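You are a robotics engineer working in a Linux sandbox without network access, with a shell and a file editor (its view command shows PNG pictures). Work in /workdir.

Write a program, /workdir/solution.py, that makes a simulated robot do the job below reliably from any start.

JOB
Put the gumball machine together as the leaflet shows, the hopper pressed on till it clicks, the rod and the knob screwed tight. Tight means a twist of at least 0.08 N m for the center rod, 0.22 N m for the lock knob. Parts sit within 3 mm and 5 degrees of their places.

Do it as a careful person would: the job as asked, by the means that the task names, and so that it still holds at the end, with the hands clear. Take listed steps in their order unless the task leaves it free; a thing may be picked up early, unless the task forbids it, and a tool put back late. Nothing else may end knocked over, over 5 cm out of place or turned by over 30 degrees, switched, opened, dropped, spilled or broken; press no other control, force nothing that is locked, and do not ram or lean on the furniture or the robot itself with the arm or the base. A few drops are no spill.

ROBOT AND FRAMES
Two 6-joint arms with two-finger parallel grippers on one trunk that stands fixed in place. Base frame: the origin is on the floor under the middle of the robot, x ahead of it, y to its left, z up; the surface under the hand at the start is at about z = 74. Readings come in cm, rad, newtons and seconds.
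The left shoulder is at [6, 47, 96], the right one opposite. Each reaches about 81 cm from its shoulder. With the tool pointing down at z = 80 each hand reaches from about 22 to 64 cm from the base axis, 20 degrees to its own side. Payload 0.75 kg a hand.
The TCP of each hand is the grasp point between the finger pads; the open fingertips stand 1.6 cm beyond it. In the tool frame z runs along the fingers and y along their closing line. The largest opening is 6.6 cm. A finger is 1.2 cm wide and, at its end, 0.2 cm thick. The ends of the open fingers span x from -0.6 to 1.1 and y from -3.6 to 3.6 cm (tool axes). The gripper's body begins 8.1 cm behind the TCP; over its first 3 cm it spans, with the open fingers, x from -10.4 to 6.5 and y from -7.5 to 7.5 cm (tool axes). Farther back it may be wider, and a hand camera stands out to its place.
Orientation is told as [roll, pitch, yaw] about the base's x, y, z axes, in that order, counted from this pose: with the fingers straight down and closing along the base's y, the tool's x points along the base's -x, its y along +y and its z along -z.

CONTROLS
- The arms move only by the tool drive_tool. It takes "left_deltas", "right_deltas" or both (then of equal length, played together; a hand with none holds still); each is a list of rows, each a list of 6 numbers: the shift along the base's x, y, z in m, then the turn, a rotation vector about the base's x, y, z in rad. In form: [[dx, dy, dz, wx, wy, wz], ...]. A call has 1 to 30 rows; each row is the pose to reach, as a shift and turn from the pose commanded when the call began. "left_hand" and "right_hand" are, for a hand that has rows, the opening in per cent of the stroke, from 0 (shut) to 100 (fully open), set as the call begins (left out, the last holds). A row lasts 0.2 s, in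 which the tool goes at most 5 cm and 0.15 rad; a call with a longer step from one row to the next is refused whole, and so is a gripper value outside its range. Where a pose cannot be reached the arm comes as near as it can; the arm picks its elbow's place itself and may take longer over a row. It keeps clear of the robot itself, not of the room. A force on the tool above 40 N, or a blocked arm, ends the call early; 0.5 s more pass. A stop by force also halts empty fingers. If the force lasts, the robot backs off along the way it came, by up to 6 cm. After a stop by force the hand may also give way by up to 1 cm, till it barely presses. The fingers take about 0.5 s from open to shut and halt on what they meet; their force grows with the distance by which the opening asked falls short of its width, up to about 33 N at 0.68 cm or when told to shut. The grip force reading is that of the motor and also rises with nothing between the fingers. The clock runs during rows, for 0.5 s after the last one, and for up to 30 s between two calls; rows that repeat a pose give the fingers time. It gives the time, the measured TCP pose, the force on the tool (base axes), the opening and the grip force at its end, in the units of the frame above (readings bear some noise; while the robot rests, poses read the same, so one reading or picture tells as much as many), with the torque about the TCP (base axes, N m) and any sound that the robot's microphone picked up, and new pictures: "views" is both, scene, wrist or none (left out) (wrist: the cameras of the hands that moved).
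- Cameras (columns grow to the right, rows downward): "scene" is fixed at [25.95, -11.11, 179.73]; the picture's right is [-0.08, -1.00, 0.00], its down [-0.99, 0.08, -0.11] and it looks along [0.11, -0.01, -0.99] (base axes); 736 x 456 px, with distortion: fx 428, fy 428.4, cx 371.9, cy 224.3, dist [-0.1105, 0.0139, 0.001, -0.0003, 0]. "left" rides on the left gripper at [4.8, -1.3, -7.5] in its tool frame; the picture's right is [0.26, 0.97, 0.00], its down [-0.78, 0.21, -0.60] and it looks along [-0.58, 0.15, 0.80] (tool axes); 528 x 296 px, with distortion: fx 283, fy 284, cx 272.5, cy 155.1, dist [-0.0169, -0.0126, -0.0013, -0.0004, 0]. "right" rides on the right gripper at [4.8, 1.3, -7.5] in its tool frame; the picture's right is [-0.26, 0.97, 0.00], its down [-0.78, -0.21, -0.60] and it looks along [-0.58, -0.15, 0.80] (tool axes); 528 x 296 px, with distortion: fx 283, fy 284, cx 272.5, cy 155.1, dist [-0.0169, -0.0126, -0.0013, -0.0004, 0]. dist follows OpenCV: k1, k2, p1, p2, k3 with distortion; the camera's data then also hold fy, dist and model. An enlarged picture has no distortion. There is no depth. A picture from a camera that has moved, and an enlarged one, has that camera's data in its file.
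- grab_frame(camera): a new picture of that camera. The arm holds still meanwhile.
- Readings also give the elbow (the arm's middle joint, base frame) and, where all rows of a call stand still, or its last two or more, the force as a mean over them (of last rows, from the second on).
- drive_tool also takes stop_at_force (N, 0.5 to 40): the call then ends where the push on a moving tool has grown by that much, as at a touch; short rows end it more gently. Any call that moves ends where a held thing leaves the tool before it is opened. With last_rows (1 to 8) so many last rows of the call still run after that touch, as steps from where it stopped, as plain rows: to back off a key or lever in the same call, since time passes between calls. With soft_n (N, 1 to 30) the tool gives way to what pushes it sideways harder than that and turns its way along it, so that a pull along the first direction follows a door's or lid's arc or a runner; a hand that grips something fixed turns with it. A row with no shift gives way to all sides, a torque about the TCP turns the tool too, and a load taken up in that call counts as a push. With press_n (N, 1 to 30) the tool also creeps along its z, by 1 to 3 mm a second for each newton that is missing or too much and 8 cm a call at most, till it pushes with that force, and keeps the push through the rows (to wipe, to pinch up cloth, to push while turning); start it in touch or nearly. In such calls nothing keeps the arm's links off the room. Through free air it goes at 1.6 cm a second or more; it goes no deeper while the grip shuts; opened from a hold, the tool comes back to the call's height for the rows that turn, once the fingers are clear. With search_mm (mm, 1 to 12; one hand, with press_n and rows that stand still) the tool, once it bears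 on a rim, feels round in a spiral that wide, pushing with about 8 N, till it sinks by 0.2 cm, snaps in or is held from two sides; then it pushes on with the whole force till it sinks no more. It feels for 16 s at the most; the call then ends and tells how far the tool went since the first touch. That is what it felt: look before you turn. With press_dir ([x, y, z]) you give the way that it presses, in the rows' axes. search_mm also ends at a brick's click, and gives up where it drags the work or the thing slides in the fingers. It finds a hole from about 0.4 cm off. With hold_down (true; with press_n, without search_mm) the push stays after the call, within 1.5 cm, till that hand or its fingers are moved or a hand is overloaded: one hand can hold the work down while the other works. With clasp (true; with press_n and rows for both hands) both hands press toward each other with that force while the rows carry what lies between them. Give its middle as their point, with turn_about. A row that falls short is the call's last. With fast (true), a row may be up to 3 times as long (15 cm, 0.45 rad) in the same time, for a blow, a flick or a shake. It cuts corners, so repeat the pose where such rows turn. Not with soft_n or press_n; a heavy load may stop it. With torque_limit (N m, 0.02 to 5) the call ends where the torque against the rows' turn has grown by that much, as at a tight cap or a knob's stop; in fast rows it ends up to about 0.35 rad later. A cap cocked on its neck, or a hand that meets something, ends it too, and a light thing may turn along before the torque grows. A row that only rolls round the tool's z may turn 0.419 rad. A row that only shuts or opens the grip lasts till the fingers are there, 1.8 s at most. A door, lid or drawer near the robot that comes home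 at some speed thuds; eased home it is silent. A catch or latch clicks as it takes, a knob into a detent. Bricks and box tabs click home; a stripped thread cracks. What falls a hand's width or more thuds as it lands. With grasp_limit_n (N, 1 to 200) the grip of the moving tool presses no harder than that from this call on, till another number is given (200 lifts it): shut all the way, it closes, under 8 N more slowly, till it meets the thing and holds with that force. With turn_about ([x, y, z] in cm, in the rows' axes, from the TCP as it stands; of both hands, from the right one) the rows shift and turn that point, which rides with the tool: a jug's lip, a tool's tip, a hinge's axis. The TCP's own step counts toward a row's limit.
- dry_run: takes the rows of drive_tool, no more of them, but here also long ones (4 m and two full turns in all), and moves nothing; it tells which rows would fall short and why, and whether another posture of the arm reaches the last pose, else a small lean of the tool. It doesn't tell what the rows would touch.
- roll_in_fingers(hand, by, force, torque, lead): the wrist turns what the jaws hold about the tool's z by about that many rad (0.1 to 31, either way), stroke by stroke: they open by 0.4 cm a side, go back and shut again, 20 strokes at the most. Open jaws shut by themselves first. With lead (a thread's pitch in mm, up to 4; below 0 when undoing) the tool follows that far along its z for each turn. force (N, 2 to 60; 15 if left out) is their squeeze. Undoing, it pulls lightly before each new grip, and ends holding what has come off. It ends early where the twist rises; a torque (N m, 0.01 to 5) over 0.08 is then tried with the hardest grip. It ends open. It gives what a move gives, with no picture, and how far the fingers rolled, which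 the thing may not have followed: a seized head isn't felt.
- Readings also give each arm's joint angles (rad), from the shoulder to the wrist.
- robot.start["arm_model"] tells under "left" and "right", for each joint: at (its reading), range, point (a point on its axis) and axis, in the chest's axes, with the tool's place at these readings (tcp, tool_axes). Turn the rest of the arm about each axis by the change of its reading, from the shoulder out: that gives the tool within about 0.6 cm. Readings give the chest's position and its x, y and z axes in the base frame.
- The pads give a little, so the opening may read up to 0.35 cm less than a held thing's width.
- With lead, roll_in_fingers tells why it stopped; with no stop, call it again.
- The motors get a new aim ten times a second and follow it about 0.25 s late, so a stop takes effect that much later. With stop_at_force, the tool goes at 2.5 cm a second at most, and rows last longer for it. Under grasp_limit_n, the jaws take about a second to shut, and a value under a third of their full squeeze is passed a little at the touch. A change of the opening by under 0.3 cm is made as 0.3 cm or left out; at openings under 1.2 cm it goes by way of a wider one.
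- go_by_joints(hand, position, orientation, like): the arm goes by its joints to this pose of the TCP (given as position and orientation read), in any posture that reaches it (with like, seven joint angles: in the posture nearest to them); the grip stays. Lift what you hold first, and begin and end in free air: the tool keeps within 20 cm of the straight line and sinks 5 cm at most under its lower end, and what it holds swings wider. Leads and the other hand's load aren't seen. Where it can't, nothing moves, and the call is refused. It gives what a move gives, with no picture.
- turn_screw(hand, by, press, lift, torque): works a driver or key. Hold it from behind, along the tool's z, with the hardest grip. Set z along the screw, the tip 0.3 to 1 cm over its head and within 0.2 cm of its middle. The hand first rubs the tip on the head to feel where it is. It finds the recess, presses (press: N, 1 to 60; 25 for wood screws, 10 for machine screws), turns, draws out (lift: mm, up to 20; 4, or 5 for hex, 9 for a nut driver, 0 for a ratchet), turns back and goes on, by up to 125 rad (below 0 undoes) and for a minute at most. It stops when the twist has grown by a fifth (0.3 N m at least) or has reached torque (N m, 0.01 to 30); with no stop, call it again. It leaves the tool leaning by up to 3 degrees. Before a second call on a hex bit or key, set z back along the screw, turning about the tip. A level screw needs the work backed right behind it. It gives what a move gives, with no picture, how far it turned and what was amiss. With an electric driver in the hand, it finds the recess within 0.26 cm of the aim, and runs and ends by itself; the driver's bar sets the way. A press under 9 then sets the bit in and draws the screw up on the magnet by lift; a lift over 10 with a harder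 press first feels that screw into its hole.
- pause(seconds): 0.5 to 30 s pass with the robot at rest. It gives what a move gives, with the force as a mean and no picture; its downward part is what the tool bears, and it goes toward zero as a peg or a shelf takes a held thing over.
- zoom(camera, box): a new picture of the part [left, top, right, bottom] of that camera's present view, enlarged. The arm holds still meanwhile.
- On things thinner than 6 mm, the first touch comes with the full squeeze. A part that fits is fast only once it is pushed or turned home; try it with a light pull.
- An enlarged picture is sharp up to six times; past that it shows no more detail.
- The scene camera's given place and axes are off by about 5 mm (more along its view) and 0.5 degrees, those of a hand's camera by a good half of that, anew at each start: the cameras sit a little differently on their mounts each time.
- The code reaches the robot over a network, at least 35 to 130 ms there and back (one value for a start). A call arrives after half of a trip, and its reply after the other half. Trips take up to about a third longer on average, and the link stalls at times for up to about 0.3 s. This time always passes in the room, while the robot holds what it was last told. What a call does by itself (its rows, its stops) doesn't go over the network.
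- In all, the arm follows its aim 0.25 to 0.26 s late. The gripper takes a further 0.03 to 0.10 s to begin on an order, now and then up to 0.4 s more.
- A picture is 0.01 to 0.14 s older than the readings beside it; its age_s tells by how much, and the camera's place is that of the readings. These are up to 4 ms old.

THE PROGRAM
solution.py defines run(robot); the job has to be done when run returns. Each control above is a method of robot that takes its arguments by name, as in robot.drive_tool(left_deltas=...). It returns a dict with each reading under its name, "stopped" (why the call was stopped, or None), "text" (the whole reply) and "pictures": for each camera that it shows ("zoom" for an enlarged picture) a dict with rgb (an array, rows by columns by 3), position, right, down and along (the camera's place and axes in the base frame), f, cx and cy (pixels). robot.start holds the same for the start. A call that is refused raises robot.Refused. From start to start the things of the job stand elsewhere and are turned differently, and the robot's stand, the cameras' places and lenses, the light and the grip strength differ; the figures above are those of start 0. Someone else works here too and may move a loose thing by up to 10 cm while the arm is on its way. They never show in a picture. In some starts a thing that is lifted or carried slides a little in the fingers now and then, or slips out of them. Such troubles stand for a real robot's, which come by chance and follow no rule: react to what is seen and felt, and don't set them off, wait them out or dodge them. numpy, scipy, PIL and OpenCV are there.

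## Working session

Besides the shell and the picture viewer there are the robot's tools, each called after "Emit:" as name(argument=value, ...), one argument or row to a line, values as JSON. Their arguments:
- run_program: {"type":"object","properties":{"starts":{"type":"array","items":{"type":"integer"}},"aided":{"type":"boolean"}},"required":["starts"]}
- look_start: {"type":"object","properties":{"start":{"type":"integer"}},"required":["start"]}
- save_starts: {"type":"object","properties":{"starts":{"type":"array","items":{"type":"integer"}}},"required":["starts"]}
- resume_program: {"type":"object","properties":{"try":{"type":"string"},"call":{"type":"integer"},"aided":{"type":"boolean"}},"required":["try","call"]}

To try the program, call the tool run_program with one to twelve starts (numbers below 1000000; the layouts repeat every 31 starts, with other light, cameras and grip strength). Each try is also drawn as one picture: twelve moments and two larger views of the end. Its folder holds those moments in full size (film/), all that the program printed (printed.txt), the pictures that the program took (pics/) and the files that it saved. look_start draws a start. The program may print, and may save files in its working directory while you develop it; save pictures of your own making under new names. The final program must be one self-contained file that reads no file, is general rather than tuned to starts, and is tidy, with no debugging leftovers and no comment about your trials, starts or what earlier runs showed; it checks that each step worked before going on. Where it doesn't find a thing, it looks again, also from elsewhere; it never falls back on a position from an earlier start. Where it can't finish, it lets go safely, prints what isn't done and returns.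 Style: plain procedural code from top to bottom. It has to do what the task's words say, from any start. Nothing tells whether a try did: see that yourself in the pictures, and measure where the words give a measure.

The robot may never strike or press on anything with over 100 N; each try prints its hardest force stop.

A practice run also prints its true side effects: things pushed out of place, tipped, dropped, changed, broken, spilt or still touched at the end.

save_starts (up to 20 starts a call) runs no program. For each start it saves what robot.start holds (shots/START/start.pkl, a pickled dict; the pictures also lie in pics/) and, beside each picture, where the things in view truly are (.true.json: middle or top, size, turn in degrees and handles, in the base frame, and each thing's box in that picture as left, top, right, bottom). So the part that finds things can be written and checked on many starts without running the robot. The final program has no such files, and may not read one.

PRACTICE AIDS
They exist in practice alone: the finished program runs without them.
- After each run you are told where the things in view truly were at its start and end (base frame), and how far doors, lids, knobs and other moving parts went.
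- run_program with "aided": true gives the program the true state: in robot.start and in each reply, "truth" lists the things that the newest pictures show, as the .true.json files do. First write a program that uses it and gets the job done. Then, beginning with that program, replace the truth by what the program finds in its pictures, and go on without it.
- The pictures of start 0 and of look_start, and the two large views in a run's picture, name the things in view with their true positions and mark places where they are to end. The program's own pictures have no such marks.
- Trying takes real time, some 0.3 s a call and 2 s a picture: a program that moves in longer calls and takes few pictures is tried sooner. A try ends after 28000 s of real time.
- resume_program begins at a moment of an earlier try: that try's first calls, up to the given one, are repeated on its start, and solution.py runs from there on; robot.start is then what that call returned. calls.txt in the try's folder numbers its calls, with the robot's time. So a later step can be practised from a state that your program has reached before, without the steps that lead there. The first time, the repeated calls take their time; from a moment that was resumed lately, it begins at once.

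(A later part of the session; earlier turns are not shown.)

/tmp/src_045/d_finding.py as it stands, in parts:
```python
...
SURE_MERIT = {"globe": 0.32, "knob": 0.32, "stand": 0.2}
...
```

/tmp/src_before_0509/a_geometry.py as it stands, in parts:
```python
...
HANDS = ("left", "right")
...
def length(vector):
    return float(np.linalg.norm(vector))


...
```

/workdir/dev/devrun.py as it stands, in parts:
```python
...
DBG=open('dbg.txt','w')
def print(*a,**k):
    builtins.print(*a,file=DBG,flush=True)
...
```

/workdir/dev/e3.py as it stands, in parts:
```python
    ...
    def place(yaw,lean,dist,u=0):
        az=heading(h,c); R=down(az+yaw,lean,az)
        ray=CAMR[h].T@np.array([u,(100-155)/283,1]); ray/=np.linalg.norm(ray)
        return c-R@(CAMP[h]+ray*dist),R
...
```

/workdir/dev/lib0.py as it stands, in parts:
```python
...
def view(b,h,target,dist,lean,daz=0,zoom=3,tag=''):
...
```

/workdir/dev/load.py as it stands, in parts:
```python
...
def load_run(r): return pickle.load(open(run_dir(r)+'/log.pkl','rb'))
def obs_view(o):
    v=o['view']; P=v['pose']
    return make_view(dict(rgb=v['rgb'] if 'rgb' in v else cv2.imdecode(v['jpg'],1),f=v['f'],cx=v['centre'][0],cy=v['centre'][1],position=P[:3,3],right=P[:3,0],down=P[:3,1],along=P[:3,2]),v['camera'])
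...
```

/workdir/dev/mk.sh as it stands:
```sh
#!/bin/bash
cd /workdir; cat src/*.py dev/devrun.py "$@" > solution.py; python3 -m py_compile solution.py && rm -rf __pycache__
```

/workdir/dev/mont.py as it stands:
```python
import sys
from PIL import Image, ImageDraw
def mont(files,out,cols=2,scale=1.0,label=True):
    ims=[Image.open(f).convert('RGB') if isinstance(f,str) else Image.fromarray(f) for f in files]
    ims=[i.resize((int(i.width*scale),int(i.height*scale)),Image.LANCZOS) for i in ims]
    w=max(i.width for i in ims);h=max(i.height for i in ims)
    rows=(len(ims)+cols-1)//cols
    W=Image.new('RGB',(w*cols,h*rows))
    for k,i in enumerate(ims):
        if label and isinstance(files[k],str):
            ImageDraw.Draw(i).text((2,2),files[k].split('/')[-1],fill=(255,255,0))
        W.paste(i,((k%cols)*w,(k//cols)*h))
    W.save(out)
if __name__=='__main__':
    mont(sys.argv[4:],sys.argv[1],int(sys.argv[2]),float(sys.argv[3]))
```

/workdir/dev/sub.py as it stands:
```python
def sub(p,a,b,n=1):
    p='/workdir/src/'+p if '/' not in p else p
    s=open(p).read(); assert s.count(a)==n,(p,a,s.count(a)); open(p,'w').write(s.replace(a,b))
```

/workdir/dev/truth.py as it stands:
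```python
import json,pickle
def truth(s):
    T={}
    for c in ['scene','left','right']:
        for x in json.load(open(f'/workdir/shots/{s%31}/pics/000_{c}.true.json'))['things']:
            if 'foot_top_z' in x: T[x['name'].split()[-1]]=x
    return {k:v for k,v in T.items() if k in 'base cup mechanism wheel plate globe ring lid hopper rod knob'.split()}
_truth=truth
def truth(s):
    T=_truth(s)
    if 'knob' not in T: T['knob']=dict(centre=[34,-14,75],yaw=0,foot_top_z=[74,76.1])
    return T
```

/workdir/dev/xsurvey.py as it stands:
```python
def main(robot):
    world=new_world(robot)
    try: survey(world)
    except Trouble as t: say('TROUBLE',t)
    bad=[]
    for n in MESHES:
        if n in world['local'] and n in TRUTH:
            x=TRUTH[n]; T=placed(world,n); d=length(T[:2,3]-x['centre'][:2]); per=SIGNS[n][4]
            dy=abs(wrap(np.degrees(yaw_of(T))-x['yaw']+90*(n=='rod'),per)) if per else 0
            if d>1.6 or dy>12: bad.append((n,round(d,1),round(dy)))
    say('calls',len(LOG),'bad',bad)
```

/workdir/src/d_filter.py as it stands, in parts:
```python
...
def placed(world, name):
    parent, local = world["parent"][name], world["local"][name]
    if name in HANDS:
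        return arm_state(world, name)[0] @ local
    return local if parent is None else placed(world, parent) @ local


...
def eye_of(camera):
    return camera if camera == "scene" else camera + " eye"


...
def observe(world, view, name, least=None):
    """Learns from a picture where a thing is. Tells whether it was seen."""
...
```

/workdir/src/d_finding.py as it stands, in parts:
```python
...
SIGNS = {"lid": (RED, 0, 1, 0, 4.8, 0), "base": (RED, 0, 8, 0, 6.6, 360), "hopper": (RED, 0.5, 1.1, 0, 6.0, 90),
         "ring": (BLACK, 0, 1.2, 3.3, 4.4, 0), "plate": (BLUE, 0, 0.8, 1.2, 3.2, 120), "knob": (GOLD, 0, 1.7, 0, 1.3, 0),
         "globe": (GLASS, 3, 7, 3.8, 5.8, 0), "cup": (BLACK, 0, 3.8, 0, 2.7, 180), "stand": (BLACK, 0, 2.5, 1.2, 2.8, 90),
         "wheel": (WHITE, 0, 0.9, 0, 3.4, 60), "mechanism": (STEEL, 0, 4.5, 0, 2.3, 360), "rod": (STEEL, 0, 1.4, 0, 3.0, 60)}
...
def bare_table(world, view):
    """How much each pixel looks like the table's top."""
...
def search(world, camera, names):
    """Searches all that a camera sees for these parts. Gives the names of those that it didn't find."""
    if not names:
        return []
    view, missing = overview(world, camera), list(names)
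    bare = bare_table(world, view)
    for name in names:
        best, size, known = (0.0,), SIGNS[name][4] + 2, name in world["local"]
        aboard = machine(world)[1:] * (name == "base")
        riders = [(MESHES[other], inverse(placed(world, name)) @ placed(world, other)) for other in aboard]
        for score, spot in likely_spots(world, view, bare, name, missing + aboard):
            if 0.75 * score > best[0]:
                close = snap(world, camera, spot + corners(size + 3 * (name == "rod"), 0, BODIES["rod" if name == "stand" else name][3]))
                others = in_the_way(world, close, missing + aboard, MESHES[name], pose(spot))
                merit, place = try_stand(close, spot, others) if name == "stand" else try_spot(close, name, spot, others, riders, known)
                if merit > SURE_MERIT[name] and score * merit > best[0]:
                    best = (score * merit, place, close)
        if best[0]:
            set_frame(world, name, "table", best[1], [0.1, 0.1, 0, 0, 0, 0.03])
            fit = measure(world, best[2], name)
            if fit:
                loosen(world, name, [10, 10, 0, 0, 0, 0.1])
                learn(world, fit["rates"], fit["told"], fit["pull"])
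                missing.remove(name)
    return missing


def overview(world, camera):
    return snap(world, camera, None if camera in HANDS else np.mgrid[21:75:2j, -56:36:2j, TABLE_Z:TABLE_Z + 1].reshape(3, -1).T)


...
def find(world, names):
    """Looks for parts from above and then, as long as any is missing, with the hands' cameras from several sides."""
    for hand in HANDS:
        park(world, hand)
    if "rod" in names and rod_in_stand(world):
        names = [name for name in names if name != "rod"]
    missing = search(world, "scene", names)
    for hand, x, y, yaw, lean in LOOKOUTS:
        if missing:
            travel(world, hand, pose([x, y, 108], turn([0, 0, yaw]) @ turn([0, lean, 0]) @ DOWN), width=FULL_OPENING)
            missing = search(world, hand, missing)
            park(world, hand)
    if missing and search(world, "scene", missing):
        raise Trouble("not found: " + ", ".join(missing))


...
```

```bash
cd /workdir; cat > /tmp/e.py <<'E'
from sub import sub
sub('d_finding.py','''    view, missing = overview(world, camera), list(names)
    bare = bare_table(world, view)
''','''    view, missing = overview(world, camera), list(names)
    for name in SIGNS:
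        if camera in HANDS and name in world["local"] and name not in (*names, *world["astray"]):
            observe(world, view, name, SURE_MERIT[name])
    view["pose"] = placed(world, eye_of(camera))
    bare = bare_table(world, view)
''')
sub('d_finding.py','''    missing = search(world, "scene", names)
    for hand''','''    missing = search(world, "scene", names) if world["mishaps"] < 2 else names
    for hand''')
sub('d_finding.py','''                if merit > SURE_MERIT[name] and score * merit > best[0]:
''','''                print("   CAND", camera, name, round(score, 2), round(merit, 2), place[:2, 3], name in TRUTH and length(place[:2, 3] - TRUTH[name]["centre"][:2]) < 2)  # DBG
                if merit > SURE_MERIT[name] and score * merit > best[0]:
''')
E
dev/py /tmp/e.py; sed -i 's/per=SIGNS\[n\]\[4\]/per=SIGNS[n][5]/' dev/xsurvey.py; dev/mk.sh dev/xsurvey.py
```

```text
(no output)
```

Emit:
run_program(
  starts=[119,139,144,104,34,145,33,40,73,15,2,9],
  aided=true,
)

```text
start 119: the program ran to its end; ended at 57 s after 48 calls; force stops 0; side effects: none; picture: runs/080_start119/film.png
truly, at the start (base frame, cm): machine base middle [34.0, -11.7, 78.5], turned 173.0 degrees; coin cup middle [53.4, -10.6, 75.9], turned -97.0 degrees; coin mechanism middle [33.6, 13.6, 76.2], turned 169.0 degrees; candy wheel middle [57.5, -19.3, 75.2], turned -176.0 degrees; brush plate middle [56.7, 10.6, 74.8], turned 133.0 degrees; globe middle [44.5, -42.7, 78.8], turned -62.0 degrees; sealing ring middle [41.9, -26.2, 74.6], turned 16.0 degrees; machine lid middle [27.6, -33.6, 75.5], turned 176.0 degrees; hopper middle [37.8, 3.5, 76.5], turned -83.0 degrees; center rod middle [53.3, -27.5, 79.9], turned 90.0 degrees; lock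 knob middle [46.6, -13.5, 75.0], turned -178.0 degrees
truly, at the end (base frame, cm): machine base middle [34.0, -11.7, 78.5], turned 173.0 degrees; coin cup middle [53.4, -10.6, 75.9], turned -97.0 degrees; coin mechanism middle [33.6, 13.6, 76.2], turned 169.0 degrees; candy wheel middle [57.5, -19.3, 75.2], turned -176.0 degrees; brush plate middle [56.7, 10.6, 74.8], turned 133.0 degrees; globe middle [44.5, -42.7, 78.8], turned -62.0 degrees; sealing ring middle [41.9, -26.2, 74.6], turned 16.0 degrees; machine lid middle [27.6, -33.6, 75.5], turned 176.0 degrees; hopper middle [37.8, 3.5, 76.5], turned -83.0 degrees; center rod middle [53.3, -27.5, 79.9], turned 90.0 degrees; lock knob middle [46.6, -13.5, 75.0], turned -178.0 degrees; green tray middle [46.6, 44.5, 75.4], turned -90.0 degrees; price flag middle [63.8, 50.0, 78.8], turned -90.0 degrees
calls 48 bad []

start 139: the program ran to its end; ended at 61 s after 58 calls; force stops 0; side effects: none; picture: runs/080_start139/film.png
truly, at the start (base frame, cm): machine base middle [43.1, -2.2, 78.5], turned -91.0 degrees; coin cup middle [30.3, 13.2, 75.9], turned -75.0 degrees; coin mechanism middle [53.2, 23.9, 76.2], turned -67.0 degrees; candy wheel middle [48.6, 12.0, 75.2], turned -124.0 degrees; brush plate middle [56.9, 1.0, 74.8], turned 140.0 degrees; globe middle [58.4, -30.3, 78.8], turned -39.0 degrees; sealing ring middle [28.4, -6.3, 74.6], turned -106.0 degrees; machine lid middle [30.3, -36.6, 75.5], turned -32.0 degrees; hopper middle [38.3, 25.6, 76.5], turned -9.0 degrees; center rod middle [53.3, -12.5, 79.9], turned 90.0 degrees; lock knob middle [46.0, -30.9, 75.0], turned 118.0 degrees
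truly, at the end (base frame, cm): machine base middle [43.1, -2.2, 78.5], turned -91.0 degrees; coin cup middle [30.3, 13.2, 75.9], turned -75.0 degrees; coin mechanism middle [53.2, 23.9, 76.2], turned -67.0 degrees; candy wheel middle [48.6, 12.0, 75.2], turned -124.0 degrees; brush plate middle [56.9, 1.0, 74.8], turned 140.0 degrees; globe middle [58.4, -30.3, 78.8], turned -39.0 degrees; sealing ring middle [28.4, -6.3, 74.6], turned -106.0 degrees; machine lid middle [30.3, -36.6, 75.5], turned -32.0 degrees; hopper middle [38.3, 25.6, 76.5], turned -9.0 degrees; center rod middle [53.3, -12.5, 79.9], turned 90.0 degrees; lock knob middle [46.0, -30.9, 75.0], turned 118.0 degrees; green tray middle [46.6, 59.5, 75.4], turned -90.0 degrees; gumball machine leaflet middle [74.3, 8.4, 87.3], turned -90.0 degrees; price flag middle [63.8, 54.0, 78.8], turned -90.0 degrees
calls 58 bad []

start 144: the program ran to its end; ended at 49 s after 42 calls; force stops 0; side effects: none; picture: runs/080_start144/film.png
truly, at the start (base frame, cm): machine base middle [41.1, -13.1, 78.5], turned -89.0 degrees; coin cup middle [28.2, -15.3, 75.9], turned 9.0 degrees; coin mechanism middle [31.1, 17.7, 76.2], turned -166.0 degrees; candy wheel middle [50.5, 7.1, 75.2], turned 113.0 degrees; brush plate middle [57.5, 17.8, 74.8], turned 61.0 degrees; globe middle [55.7, -34.3, 78.8], turned -151.0 degrees; sealing ring middle [36.0, -27.5, 74.6], turned -7.0 degrees; machine lid middle [36.8, -41.9, 75.5], turned 64.0 degrees; hopper middle [55.6, -7.9, 76.5], turned -169.0 degrees; center rod middle [53.3, -22.5, 79.9], turned 90.0 degrees; lock knob middle [32.9, 2.7, 75.0], turned 15.0 degrees; gumball machine leaflet middle [76.9, -8.7, 87.3], turned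 -91.0 degrees
truly, at the end (base frame, cm): machine base middle [41.1, -13.1, 78.5], turned -89.0 degrees; coin cup middle [28.2, -15.3, 75.9], turned 9.0 degrees; coin mechanism middle [31.1, 17.7, 76.2], turned -166.0 degrees; candy wheel middle [50.5, 7.1, 75.2], turned 113.0 degrees; brush plate middle [57.5, 17.8, 74.8], turned 61.0 degrees; globe middle [55.7, -34.3, 78.8], turned -151.0 degrees; sealing ring middle [36.0, -27.5, 74.6], turned -7.0 degrees; machine lid middle [36.8, -41.9, 75.5], turned 64.0 degrees; hopper middle [55.6, -7.9, 76.5], turned -169.0 degrees; center rod middle [53.3, -22.5, 79.9], turned 90.0 degrees; lock knob middle [32.9, 2.7, 75.0], turned 15.0 degrees; green tray middle [46.6, 49.5, 75.4], turned -90.0 degrees; price flag middle [63.8, 55.0, 78.8], turned -90.0 degrees; gumball machine leaflet middle [76.9, -8.7, 87.3], turned -91.0 degrees
calls 42 bad []

start 104: the program ran to its end; ended at 49 s after 44 calls; force stops 0; side effects: none; picture: runs/080_start104/film.png
truly, at the start (base frame, cm): machine base middle [50.5, 14.8, 78.5], turned -102.0 degrees; coin cup middle [51.2, -2.6, 75.9], turned 115.0 degrees; coin mechanism middle [42.3, 0.6, 76.2], turned -80.0 degrees; candy wheel middle [27.7, 7.1, 75.2], turned 23.0 degrees; brush plate middle [51.1, 30.0, 74.8], turned -34.0 degrees; globe middle [58.4, -27.7, 78.8], turned -49.0 degrees; sealing ring middle [30.1, -14.4, 74.6], turned 129.0 degrees; machine lid middle [35.6, -33.4, 75.5], turned 22.0 degrees; hopper middle [34.7, 22.9, 76.5], turned 6.0 degrees; center rod middle [58.3, -7.5, 79.9], turned 90.0 degrees; lock knob middle [39.0, 9.1, 75.0], turned -87.0 degrees; green plug middle [46.7, -41.3, 74.6], turned -90.0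 degrees
truly, at the end (base frame, cm): machine base middle [50.5, 14.8, 78.5], turned -102.0 degrees; coin cup middle [51.2, -2.6, 75.9], turned 115.0 degrees; coin mechanism middle [42.3, 0.6, 76.2], turned -80.0 degrees; candy wheel middle [27.7, 7.1, 75.2], turned 23.0 degrees; brush plate middle [51.1, 30.0, 74.8], turned -34.0 degrees; globe middle [58.4, -27.7, 78.8], turned -49.0 degrees; sealing ring middle [30.1, -14.4, 74.6], turned 129.0 degrees; machine lid middle [35.6, -33.4, 75.5], turned 22.0 degrees; hopper middle [34.7, 22.9, 76.5], turned 6.0 degrees; center rod middle [58.3, -7.5, 79.9], turned 90.0 degrees; lock knob middle [39.0, 9.1, 75.0], turned -87.0 degrees; green tray middle [51.6, 64.5, 75.4], turned -90.0 degrees; gumball machine leaflet middle [77.7, 13.4, 87.3], turned -103.0 degrees
calls 44 bad []

start 34: the program ran to its end; ended at 38 s after 32 calls; force stops 0; side effects: none; picture: runs/080_start34/film.png
truly, at the start (base frame, cm): machine base middle [48.0, -11.4, 78.5], turned 25.0 degrees; coin cup middle [32.9, -10.3, 75.9], turned 50.0 degrees; coin mechanism middle [31.7, 3.6, 76.2], turned -15.0 degrees; candy wheel middle [63.4, -1.6, 75.2], turned 83.0 degrees; brush plate middle [60.6, 12.7, 74.8], turned 21.0 degrees; globe middle [57.5, -39.5, 78.8], turned 2.0 degrees; sealing ring middle [35.2, -28.7, 74.6], turned 126.0 degrees; machine lid middle [42.7, -45.9, 75.5], turned -1.0 degrees; hopper middle [46.8, 5.8, 76.5], turned 70.0 degrees; center rod middle [58.3, -27.5, 79.9], turned 90.0 degrees; lock knob middle [63.6, -17.0, 75.0], turned -56.0 degrees
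truly, at the end (base frame, cm): machine base middle [48.0, -11.4, 78.5], turned 25.0 degrees; coin cup middle [32.9, -10.3, 75.9], turned 50.0 degrees; candy wheel middle [63.4, -1.6, 75.2], turned 83.0 degrees; brush plate middle [60.6, 12.7, 74.8], turned 21.0 degrees; globe middle [57.5, -39.5, 78.8], turned 2.0 degrees; sealing ring middle [35.2, -28.7, 74.6], turned 126.0 degrees; machine lid middle [42.7, -45.9, 75.5], turned -1.0 degrees; hopper middle [46.8, 5.8, 76.5], turned 70.0 degrees; center rod middle [58.3, -27.5, 79.9], turned 90.0 degrees; lock knob middle [63.6, -17.0, 75.0], turned -56.0 degrees; green tray middle [51.6, 44.5, 75.4], turned -90.0 degrees; gumball machine leaflet middle [80.8, -9.6, 87.3], turned -96.0 degrees
calls 32 bad []

start 145: the program ran to its end; ended at 35 s after 33 calls; force stops 0; side effects: none; picture: runs/080_start145/film.png
truly, at the start (base frame, cm): machine base middle [41.5, -2.3, 78.5], turned 109.0 degrees; coin cup middle [45.5, 25.2, 75.9], turned -16.0 degrees; coin mechanism middle [31.0, 18.2, 76.2], turned -1.0 degrees; candy wheel middle [59.5, -6.3, 75.2], turned -123.0 degrees; brush plate middle [62.6, 21.5, 74.8], turned 74.0 degrees; globe middle [60.8, -30.9, 78.8], turned 169.0 degrees; sealing ring middle [33.3, -17.2, 74.6], turned 89.0 degrees; machine lid middle [42.4, -32.1, 75.5], turned -143.0 degrees; hopper middle [43.5, 13.8, 76.5], turned -79.0 degrees; center rod middle [58.3, -17.5, 79.9], turned 90.0 degrees; lock knob middle [63.8, 10.1, 75.0], turned -34.0 degrees; blue plug middle [46.8, -68.3, 74.6], turned -90.0 degrees; green lead middle [36.0, -56.5, 74.3]; green plug middle [46.7, -61.7, 74.6], turned -90.0 degrees; green plug middle [46.7,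 -51.3, 74.6], turned -90.0 degrees
truly, at the end (base frame, cm): machine base middle [41.5, -2.3, 78.5], turned 109.0 degrees; coin cup middle [45.5, 25.2, 75.9], turned -16.0 degrees; coin mechanism middle [31.0, 18.2, 76.2], turned -1.0 degrees; candy wheel middle [59.5, -6.3, 75.2], turned -123.0 degrees; brush plate middle [62.6, 21.5, 74.8], turned 74.0 degrees; globe middle [60.8, -30.9, 78.8], turned 169.0 degrees; sealing ring middle [33.3, -17.2, 74.6], turned 89.0 degrees; machine lid middle [42.4, -32.1, 75.5], turned -143.0 degrees; hopper middle [43.5, 13.8, 76.5], turned -79.0 degrees; center rod middle [58.3, -17.5, 79.9], turned 90.0 degrees; lock knob middle [63.8, 10.1, 75.0], turned -34.0 degrees; green tray middle [51.6, 54.5, 75.4], turned -90.0 degrees
calls 33 bad []

start 33: the program ran to its end; ended at 34 s after 31 calls; force stops 0; side effects: none; picture: runs/080_start33/film.png
truly, at the start (base frame, cm): machine base middle [54.3, -14.5, 78.5], turned -90.0 degrees; coin cup middle [44.9, -1.1, 75.9], turned 34.0 degrees; coin mechanism middle [31.5, 14.3, 76.2], turned 171.0 degrees; candy wheel middle [33.2, -12.0, 75.2], turned 154.0 degrees; brush plate middle [60.6, 4.8, 74.8], turned -38.0 degrees; globe middle [52.4, -46.1, 78.8], turned -19.0 degrees; sealing ring middle [40.1, -28.4, 74.6], turned 140.0 degrees; machine lid middle [37.9, -42.8, 75.5], turned 179.0 degrees; hopper middle [42.9, 12.7, 76.5], turned -172.0 degrees; center rod middle [58.3, -27.5, 79.9], turned 90.0 degrees; lock knob middle [67.0, -19.0, 75.0], turned 130.0 degrees
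truly, at the end (base frame, cm): machine base middle [54.3, -14.5, 78.5], turned -90.0 degrees; coin cup middle [44.9, -1.1, 75.9], turned 34.0 degrees; coin mechanism middle [31.5, 14.3, 76.2], turned 171.0 degrees; candy wheel middle [33.2, -12.0, 75.2], turned 154.0 degrees; brush plate middle [60.6, 4.8, 74.8], turned -38.0 degrees; globe middle [52.4, -46.1, 78.8], turned -19.0 degrees; sealing ring middle [40.1, -28.4, 74.6], turned 140.0 degrees; machine lid middle [37.9, -42.8, 75.5], turned 179.0 degrees; hopper middle [42.9, 12.7, 76.5], turned -172.0 degrees; center rod middle [58.3, -27.5, 79.9], turned 90.0 degrees; lock knob middle [67.0, -19.0, 75.0], turned 130.0 degrees; gumball machine leaflet middle [81.1, -13.1, 87.3], turned -89.0 degrees; green tray middle [51.6, 44.5, 75.4], turned -90.0 degrees
calls 31 bad []

start 40: the program ran to its end; ended at 32 s after 31 calls; force stops 0; side effects: none; picture: runs/080_start40/film.png
truly, at the start (base frame, cm): machine base middle [46.9, -4.6, 78.5], turned -80.0 degrees; coin cup middle [59.8, -9.1, 75.9], turned -154.0 degrees; coin mechanism middle [33.4, 15.7, 76.2], turned 90.0 degrees; candy wheel middle [49.3, -19.6, 75.2], turned 44.0 degrees; brush plate middle [32.2, 6.8, 74.8], turned 143.0 degrees; globe middle [57.3, -38.6, 78.8], turned 159.0 degrees; sealing ring middle [35.3, -19.4, 74.6], turned -99.0 degrees; machine lid middle [34.9, -32.3, 75.5], turned -160.0 degrees; hopper middle [50.8, 13.9, 76.5], turned -143.0 degrees; center rod middle [58.3, -17.5, 79.9], turned 90.0 degrees; lock knob middle [29.8, -1.0, 75.0], turned -97.0 degrees
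truly, at the end (base frame, cm): machine base middle [46.9, -4.6, 78.5], turned -80.0 degrees; coin cup middle [59.8, -9.1, 75.9], turned -154.0 degrees; coin mechanism middle [33.4, 15.7, 76.2], turned 90.0 degrees; candy wheel middle [49.3, -19.6, 75.2], turned 44.0 degrees; brush plate middle [32.2, 6.8, 74.8], turned 143.0 degrees; globe middle [57.3, -38.6, 78.8], turned 159.0 degrees; sealing ring middle [35.3, -19.4, 74.6], turned -99.0 degrees; machine lid middle [34.9, -32.3, 75.5], turned -160.0 degrees; hopper middle [50.8, 13.9, 76.5], turned -143.0 degrees; center rod middle [58.3, -17.5, 79.9], turned 90.0 degrees; lock knob middle [29.8, -1.0, 75.0], turned -97.0 degrees; green tray middle [51.6, 54.5, 75.4], turned -90.0 degrees; gumball machine leaflet middle [79.5, 3.8, 87.3], turned -82.0 degrees
calls 31 bad [('mechanism', 1.7, 0), ('wheel', 1.7, 1), ('plate', 1.7, 1), ('globe', 1.9, 0), ('ring', 1.9, 0), ('lid', 2.0, 0), ('knob', 1.7, 0)]

start 73: the program ran to its end; ended at 37 s after 32 calls; force stops 0; side effects: none; picture: runs/080_start73/film.png
truly, at the start (base frame, cm): machine base middle [50.5, 14.8, 78.5], turned -102.0 degrees; coin cup middle [51.2, -2.6, 75.9], turned 115.0 degrees; coin mechanism middle [42.3, 0.6, 76.2], turned -80.0 degrees; candy wheel middle [27.7, 7.1, 75.2], turned 23.0 degrees; brush plate middle [51.1, 30.0, 74.8], turned -34.0 degrees; globe middle [58.4, -27.7, 78.8], turned -49.0 degrees; sealing ring middle [30.1, -14.4, 74.6], turned 129.0 degrees; machine lid middle [35.6, -33.4, 75.5], turned 22.0 degrees; hopper middle [34.7, 22.9, 76.5], turned 6.0 degrees; center rod middle [58.3, -7.5, 79.9], turned 90.0 degrees; lock knob middle [39.0, 9.1, 75.0], turned -87.0 degrees
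truly, at the end (base frame, cm): machine base middle [50.5, 14.8, 78.5], turned -102.0 degrees; coin cup middle [51.2, -2.6, 75.9], turned 115.0 degrees; coin mechanism middle [42.3, 0.6, 76.2], turned -80.0 degrees; candy wheel middle [27.7, 7.1, 75.2], turned 23.0 degrees; brush plate middle [51.1, 30.0, 74.8], turned -34.0 degrees; globe middle [58.4, -27.7, 78.8], turned -49.0 degrees; sealing ring middle [30.1, -14.4, 74.6], turned 129.0 degrees; machine lid middle [35.6, -33.4, 75.5], turned 22.0 degrees; hopper middle [34.7, 22.9, 76.5], turned 6.0 degrees; center rod middle [58.3, -7.5, 79.9], turned 90.0 degrees; lock knob middle [39.0, 9.1, 75.0], turned -87.0 degrees; green tray middle [51.6, 64.5, 75.4], turned -90.0 degrees; gumball machine leaflet middle [77.7, 13.4, 87.3], turned -103.0 degrees
calls 32 bad []

start 15: the program ran to its end; ended at 35 s after 31 calls; force stops 0; side effects: none; picture: runs/080_start15/film.png
truly, at the start (base frame, cm): machine base middle [43.1, -2.2, 78.5], turned -91.0 degrees; coin cup middle [30.3, 13.1, 75.9], turned -75.0 degrees; coin mechanism middle [53.2, 23.9, 76.2], turned -67.0 degrees; candy wheel middle [48.6, 11.9, 75.2], turned -124.0 degrees; brush plate middle [56.9, 1.0, 74.8], turned 140.0 degrees; globe middle [58.4, -30.3, 78.8], turned -39.0 degrees; sealing ring middle [28.4, -6.3, 74.6], turned -106.0 degrees; machine lid middle [30.2, -36.6, 75.5], turned -32.0 degrees; hopper middle [38.3, 25.6, 76.5], turned -9.0 degrees; center rod middle [53.3, -12.5, 79.9], turned 90.0 degrees; green plug middle [41.7, -46.3, 74.6], turned -90.0 degrees
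truly, at the end (base frame, cm): machine base middle [43.1, -2.2, 78.5], turned -91.0 degrees; coin cup middle [30.3, 13.1, 75.9], turned -75.0 degrees; coin mechanism middle [53.2, 23.9, 76.2], turned -67.0 degrees; candy wheel middle [48.6, 11.9, 75.2], turned -124.0 degrees; brush plate middle [56.9, 1.0, 74.8], turned 140.0 degrees; globe middle [58.4, -30.3, 78.8], turned -39.0 degrees; sealing ring middle [28.4, -6.3, 74.6], turned -106.0 degrees; machine lid middle [30.2, -36.6, 75.5], turned -32.0 degrees; hopper middle [38.3, 25.6, 76.5], turned -9.0 degrees; center rod middle [53.3, -12.5, 79.9], turned 90.0 degrees; lock knob middle [46.0, -30.9, 75.0], turned 118.0 degrees; green tray middle [46.6, 59.5, 75.4], turned -90.0 degrees; gumball machine leaflet middle [74.3, 8.4, 87.3], turned -90.0 degrees; price flag middle [63.8, 54.0, 78.8], turned -90.0 degrees; price flag middle [63.8, 65.0, 78.8], turned -90.0 degrees
calls 31 bad []

start 2: the program ran to its end; ended at 34 s after 30 calls; force stops 0; side effects: none; picture: runs/080_start2/film.png
truly, at the start (base frame, cm): machine base middle [54.3, -14.5, 78.5], turned -90.0 degrees; coin cup middle [44.9, -1.1, 75.9], turned 34.0 degrees; coin mechanism middle [31.5, 14.3, 76.2], turned 171.0 degrees; candy wheel middle [33.2, -12.0, 75.2], turned 154.0 degrees; brush plate middle [60.6, 4.9, 74.8], turned -38.0 degrees; globe middle [52.4, -46.1, 78.8], turned -19.0 degrees; sealing ring middle [40.2, -28.4, 74.6], turned 140.0 degrees; machine lid middle [37.9, -42.8, 75.5], turned 179.0 degrees; hopper middle [42.9, 12.7, 76.5], turned -172.0 degrees; center rod middle [58.3, -27.5, 79.9], turned 90.0 degrees; lock knob middle [67.0, -19.0, 75.0], turned 130.0 degrees
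truly, at the end (base frame, cm): machine base middle [54.3, -14.5, 78.5], turned -90.0 degrees; coin cup middle [44.9, -1.1, 75.9], turned 34.0 degrees; coin mechanism middle [31.5, 14.3, 76.2], turned 171.0 degrees; candy wheel middle [33.2, -12.0, 75.2], turned 154.0 degrees; brush plate middle [60.6, 4.9, 74.8], turned -38.0 degrees; globe middle [52.4, -46.1, 78.8], turned -19.0 degrees; sealing ring middle [40.2, -28.4, 74.6], turned 140.0 degrees; machine lid middle [37.9, -42.8, 75.5], turned 179.0 degrees; hopper middle [42.9, 12.7, 76.5], turned -172.0 degrees; center rod middle [58.3, -27.5, 79.9], turned 90.0 degrees; lock knob middle [67.0, -19.0, 75.0], turned 130.0 degrees; gumball machine leaflet middle [81.1, -13.0, 87.3], turned -89.0 degrees; green tray middle [51.6, 44.5, 75.4], turned -90.0 degrees
calls 30 bad []

start 9: the program ran to its end; ended at 32 s after 30 calls; force stops 0; side effects: none; picture: runs/080_start9/film.png
truly, at the start (base frame, cm): machine base middle [46.9, -4.6, 78.5], turned -80.0 degrees; coin cup middle [59.8, -9.1, 75.9], turned -154.0 degrees; coin mechanism middle [33.4, 15.7, 76.2], turned 90.0 degrees; candy wheel middle [49.3, -19.6, 75.2], turned 44.0 degrees; brush plate middle [32.2, 6.8, 74.8], turned 143.0 degrees; globe middle [57.3, -38.6, 78.8], turned 159.0 degrees; sealing ring middle [35.3, -19.4, 74.6], turned -99.0 degrees; machine lid middle [34.9, -32.3, 75.5], turned -160.0 degrees; hopper middle [50.8, 13.9, 76.5], turned -143.0 degrees; center rod middle [58.3, -17.5, 79.9], turned 90.0 degrees; lock knob middle [29.8, -1.0, 75.0], turned -97.0 degrees; green plug middle [46.7, -51.3, 74.6], turned -90.0 degrees
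truly, at the end (base frame, cm): machine base middle [46.9, -4.6, 78.5], turned -80.0 degrees; coin cup middle [59.8, -9.1, 75.9], turned -154.0 degrees; coin mechanism middle [33.4, 15.7, 76.2], turned 90.0 degrees; candy wheel middle [49.3, -19.6, 75.2], turned 44.0 degrees; brush plate middle [32.2, 6.8, 74.8], turned 143.0 degrees; globe middle [57.3, -38.6, 78.8], turned 159.0 degrees; sealing ring middle [35.3, -19.4, 74.6], turned -99.0 degrees; machine lid middle [34.9, -32.3, 75.5], turned -160.0 degrees; hopper middle [50.8, 13.9, 76.5], turned -143.0 degrees; center rod middle [58.3, -17.5, 79.9], turned 90.0 degrees; lock knob middle [29.8, -1.0, 75.0], turned -97.0 degrees; green tray middle [51.6, 54.5, 75.4], turned -90.0 degrees; gumball machine leaflet middle [79.5, 3.8, 87.3], turned -82.0 degrees
calls 30 bad []
```

```bash
cd /workdir; grep CAND runs/080_start*/dbg.txt | sed 's/runs.080_start//; s/.dbg.txt://' | awk '{ok=($NF=="True"); key=$3" "$4" "ok; n[key]++; if(ok){ if(!(key in m)||$6<m[key]){m[key]=$6;w[key]=$1" s"$5}} else if($6>m[key]){m[key]=$6;w[key]=$1" s"$5}} END{for(k in n) print k,n[k],m[k],w[k]}' | sort; grep -h CAND runs/080_start{119,139}/dbg.txt | grep -E "mechanism|cup|knob|stand|wheel"; grep cpu runs/080_start*/dbg.txt
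```

```text
left mechanism 1 2 0.63 139 s1.11
left plate 1 1 0.68 144 s0.72
left wheel 0 1 0.32 139 s0.79
left wheel 1 1 0.6 139 s0.62
right lid 1 1 0.69 104 s0.92
right mechanism 0 10 0.32 119 s0.22
right wheel 0 4 0.22 139 s0.45
scene base 0 1 0.18 15 s0.83
scene base 1 12 0.56 104 s0.95
scene cup 0 3 0.22 145 s0.49
scene cup 1 12 0.55 145 s0.63
scene globe 1 12 0.46 2 s0.97
scene hopper 1 12 0.55 144 s0.94
scene knob 1 12 0.57 73 s0.95
scene lid 0 5 0.26 104 s0.74
scene lid 1 11 0.63 2 s1.27
scene mechanism 0 15 0.32 139 s0.38
scene mechanism 1 10 0.63 34 s1.12
scene plate 1 11 0.48 40 s0.35
scene ring 1 12 0.55 119 s1.0
scene stand 0 12 0.7 119 s0.58
scene wheel 0 8 0.28 40 s0.85
scene wheel 1 11 0.71 119 s0.62
   CAND scene knob 0.9 0.75 [ 46.74 -12.94] True
   CAND scene cup 1.12 0.56 [53.62 -9.67] True
   CAND scene stand 0.58 0.7 [ 53.16 -26.76] False
   CAND scene wheel 0.62 0.71 [ 57.67 -18.74] True
   CAND scene mechanism 0.58 0.3 [ 52.87 -13.65] False
   CAND scene mechanism 0.47 0.23 [ 39.92 -28.1 ] False
   CAND scene mechanism 0.46 0.29 [ 53.11 -20.45] False
   CAND scene mechanism 0.46 0.27 [ 68.03 -35.87] False
   CAND scene mechanism 0.44 0.28 [ 53.83 -60.28] False
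   CAND right mechanism 0.29 0.28 [66.44 -3.28] False
   CAND right mechanism 0.28 0.28 [ 66.77 -10.09] False
   CAND right mechanism 0.22 0.28 [ 62.62 -17.61] False
   CAND right mechanism 0.22 0.32 [ 62.05 -32.68] False
   CAND right mechanism 0.21 0.32 [ 61.89 -28.85] False
   CAND left mechanism 1.12 0.68 [33.63 13.73] True
   CAND scene knob 1.01 0.64 [ 45.71 -30.51] True
   CAND scene cup 1.02 0.58 [29.72 14.12] True
   CAND scene stand 0.81 0.7 [ 52.47 -11.82] False
   CAND scene wheel 0.39 0.21 [ 80.08 -10.07] False
   CAND scene wheel 0.3 0.24 [66.5  -9.01] False
   CAND scene wheel 0.23 0.21 [65.99  6.71] False
   CAND scene wheel 0.22 0.14 [ 70.79 -57.91] False
   CAND scene wheel 0.21 0.16 [ 40.73 -45.59] False
   CAND scene mechanism 0.43 0.29 [ 51.32 -45.21] False
   CAND scene mechanism 0.43 0.2 [ 38.94 -48.63] False
   CAND scene mechanism 0.4 0.26 [65.89 -9.19] False
   CAND scene mechanism 0.38 0.32 [ 77.78 -36.72] False
   CAND scene mechanism 0.35 0.18 [ 40.89 -47.03] False
   CAND right wheel 0.45 0.22 [ 67.27 -10.71] False
   CAND right wheel 0.14 0.16 [ 27.83 -48.03] False
   CAND right wheel 0.13 0.15 [ 27.21 -53.11] False
   CAND right wheel 0.12 0.12 [ 52.05 -44.49] False
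   CAND right mechanism 0.45 0.23 [ 51.19 -45.36] False
   CAND right mechanism 0.42 0.2 [ 16.48 -61.01] False
   CAND right mechanism 0.39 0.27 [ 66.3  -10.36] False
   CAND right mechanism 0.37 0.26 [ 31.16 -58.36] False
   CAND right mechanism 0.27 0.2 [ 27.43 -57.81] False
   CAND left wheel 0.79 0.32 [53.39 24.25] False
   CAND left wheel 0.62 0.6 [47.68 11.85] True
   CAND left mechanism 1.11 0.63 [52.61 24.15] True
runs/080_start104/dbg.txt:cpu 10 calls 44
runs/080_start119/dbg.txt:cpu 20 calls 48
runs/080_start139/dbg.txt:cpu 21 calls 58
runs/080_start144/dbg.txt:cpu 14 calls 42
runs/080_start145/dbg.txt:cpu 10 calls 33
runs/080_start15/dbg.txt:cpu 11 calls 31
runs/080_start2/dbg.txt:cpu 10 calls 30
runs/080_start33/dbg.txt:cpu 10 calls 31
runs/080_start34/dbg.txt:cpu 9 calls 32
runs/080_start40/dbg.txt:cpu 9 calls 31
runs/080_start73/dbg.txt:cpu 9 calls 32
runs/080_start9/dbg.txt:cpu 9 calls 30
```

```bash
cd /workdir; grep -E "CHECKPOINT|trying again|Stopped|tried knob" runs/074_start117/dbg.txt | tail -22 | cut -c1-220; grep -n "knob" runs/074_start117/dbg.txt | grep obs | tail -30 | cut -c1-140
```

```text
   tried knob [ 41.25 -61.5   74.  ] [0.23 0.31 0.3  0.07 0.24 0.19 0.04 0.4  0.39 0.04 0.29 0.19 0.04]
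knob: the knob isn't where it was; trying again
CHECKPOINT knob3 869
   tried knob [ 41.25 -51.5   74.  ] [0.19 0.13 0.02 0.31 0.31 0.14 0.12 0.26 0.24 0.23 0.22 0.08 0.07]
   tried knob [22.5  -7.75 74.  ] [ 0.18  0.03  0.08  0.01  0.05  0.01  0.03 -0.02 -0.01 -0.01 -0.03  0.06 -0.01]
   tried knob [ 41.25 -61.5   74.  ] [0.23 0.33 0.32 0.06 0.23 0.22 0.03 0.41 0.4  0.02 0.29 0.19 0.06]
knob: the knob isn't where it was; trying again
CHECKPOINT knob4 878
   tried knob [ 41.25 -51.5   74.  ] [0.19 0.12 0.02 0.31 0.32 0.15 0.12 0.26 0.25 0.22 0.24 0.08 0.09]
   tried knob [22.5  -7.75 74.  ] [ 0.18  0.09  0.1  -0.    0.04  0.01  0.05 -0.02 -0.01 -0.01 -0.03  0.06 -0.  ]
   tried knob [ 41.25 -61.5   74.  ] [0.23 0.3  0.29 0.09 0.32 0.19 0.02 0.39 0.41 0.02 0.28 0.28 0.05]
knob: the knob isn't where it was; trying again
CHECKPOINT knob5 888
   tried knob [ 41.25 -51.5   74.  ] [0.18 0.13 0.02 0.3  0.32 0.15 0.13 0.25 0.24 0.23 0.23 0.08 0.07]
   tried knob [22.5  -7.75 74.  ] [ 0.19  0.03  0.12  0.01  0.    0.06  0.05 -0.03 -0.01 -0.02 -0.03 -0.01 -0.01]
   tried knob [ 41.25 -61.5   74.  ] [0.23 0.32 0.31 0.09 0.24 0.19 0.01 0.4  0.4  0.04 0.28 0.18 0.13]
knob: the knob isn't where it was; trying again
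CHECKPOINT knob6 897
   tried knob [ 41.25 -51.5   74.  ] [0.19 0.12 0.01 0.3  0.32 0.14 0.12 0.25 0.23 0.23 0.23 0.07 0.02]
   tried knob [22.5  -7.75 74.  ] [ 0.19 -0.03  0.11  0.05  0.02  0.    0.05 -0.01 -0.01 -0.02 -0.02 -0.02 -0.  ]
   tried knob [ 41.25 -61.5   74.  ] [0.23 0.31 0.29 0.08 0.25 0.21 0.02 0.4  0.4  0.   0.29 0.19 0.13]
Stopped: the knob isn't where it was. Not done: knob.
813:   obs578 #620 scene knob none
814:   obs579 #621 scene knob n111 m0.61 s5 [  2.1  11.5 -65.    0.   -0.    0.4]
832:   obs588 #641 scene knob none
833:   obs589 #642 scene knob n110 m0.62 s5 [  2.2  11.4 -64.6   0.   -0.    0.1]
846:   obs596 #650 scene knob none
847:   obs597 #651 scene knob n104 m0.65 s5 [  2.4  12.1 -68.1   0.   -0.    0.1]
994:   obs717 #710 scene knob none
995:   obs718 #711 scene knob n105 m0.64 s5 [  2.4  12.  -68.2   0.    0.    0.1]
1169:   obs868 #775 scene knob none
1170:   obs869 #776 scene knob n105 m0.64 s5 [  2.4  12.1 -68.4   0.    0.    0.2]
1345:   obs1010 #839 scene knob none
1346:   obs1011 #840 scene knob n105 m0.64 s5 [  2.4  11.9 -67.5   0.   -0.   -0.2]
1348:   obs1012 #843 right knob n104 m0.71 s1 [-2.9 -2.7 -3.2  0.   0.   0.7]
1349:   obs1013 #844 right knob n160 m0.61 s2 [ 0.7 -1.7 -2.3  0.   0.   0.4]
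1350:   obs1014 #846 right knob n217 m0.51 s3 [-0.4  0.5 -1.8 -0.1 -0.1 -0.1]
1351:   obs1015 #850 right knob n207 m0.46 s2 [ 0.7 -1.2 -2.  -0.   0.  -0.2]
1354:   obs1016 #856 right knob n156 m0.46 s0 [ 0.4 -0.8 -0.7 -0.2 -0.2 -0.1]
1355:   obs1017 #856 right knob n161 m0.46 s0 [ 0.4 -0.8 -0.7 -0.5 -0.6 -0.5]
1356:   obs1018 #856 right knob n156 m0.46 s0 [ 0.4 -0.8 -0.7 -0.2 -0.2 -0.1]
1368:   obs1020 #867 scene knob n71 m0.49 s0 [-0.3  0.4 -0.1  0.  -0.  -0.1]
1370:   obs1021 #869 right knob n115 m0.21 s5 [-8.7 -2.6  0.1  0.   0.5  1.7]
1379:   obs1023 #876 scene knob n70 m0.49 s0 [-0.6  0.9  1.7  0.  -0.  -0. ]
1381:   obs1024 #878 right knob n73 m0.27 s8 [ -5.    1.5 -13.    0.1   0.4   1.3]
1390:   obs1026 #885 scene knob n98 m0.40 s0 [-0.7  0.8  2.  -0.   0.  -0.1]
1392:   obs1027 #887 right knob n142 m0.34 s18 [ -2.2  -1.8 -11.7   4.6   0.9  -1.3]
1393:   obs1028 #888 right knob n261 m0.24 s1 [ 1.6  1.1 -3.4  0.1 -0.1  0.2]
1402:   obs1030 #895 scene knob n71 m0.49 s0 [-2.1  3.2  9.4  0.  -0.  -0.7]
1404:   obs1031 #897 right knob n118 m0.20 s1 [-3.3  3.8  0.2  0.2  0.7  3. ]
1413:   obs1033 #904 scene knob n71 m0.48 s0 [-0.9  1.5  3.5  0.  -0.  -0.1]
1415:   obs1034 #906 right knob n101 m0.20 s3 [  4.6   0.8 -11.8  -0.2  -0.9   3.5]
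```

```bash
cd /workdir; ls runs/074_start117/pics | grep png | tail -32 | head -14; cat > /tmp/v.py <<'E'
from load import *
fs=sorted(glob.glob('/workdir/runs/074_start117/pics/*.png'))[-32:-22]
O=load_run('074_start117')['obs']
ims=[cv2.resize(cv2.imread(f)[...,::-1],(528,327)) for f in fs[:6]]+[cv2.resize(obs_view(O[i])['rgb'],(528,327)) for i in (1011,1013,1014)]
mont(ims,'/tmp/a.png',3,1)
E
dev/py /tmp/v.py
```

```text
919_zoom.png
926_zoom.png
927_zoom.png
928_zoom.png
929_zoom.png
930_zoom.png
932_zoom.png
935_zoom.png
936_zoom.png
937_zoom.png
938_zoom.png
939_zoom.png
941_zoom.png
944_zoom.png
```

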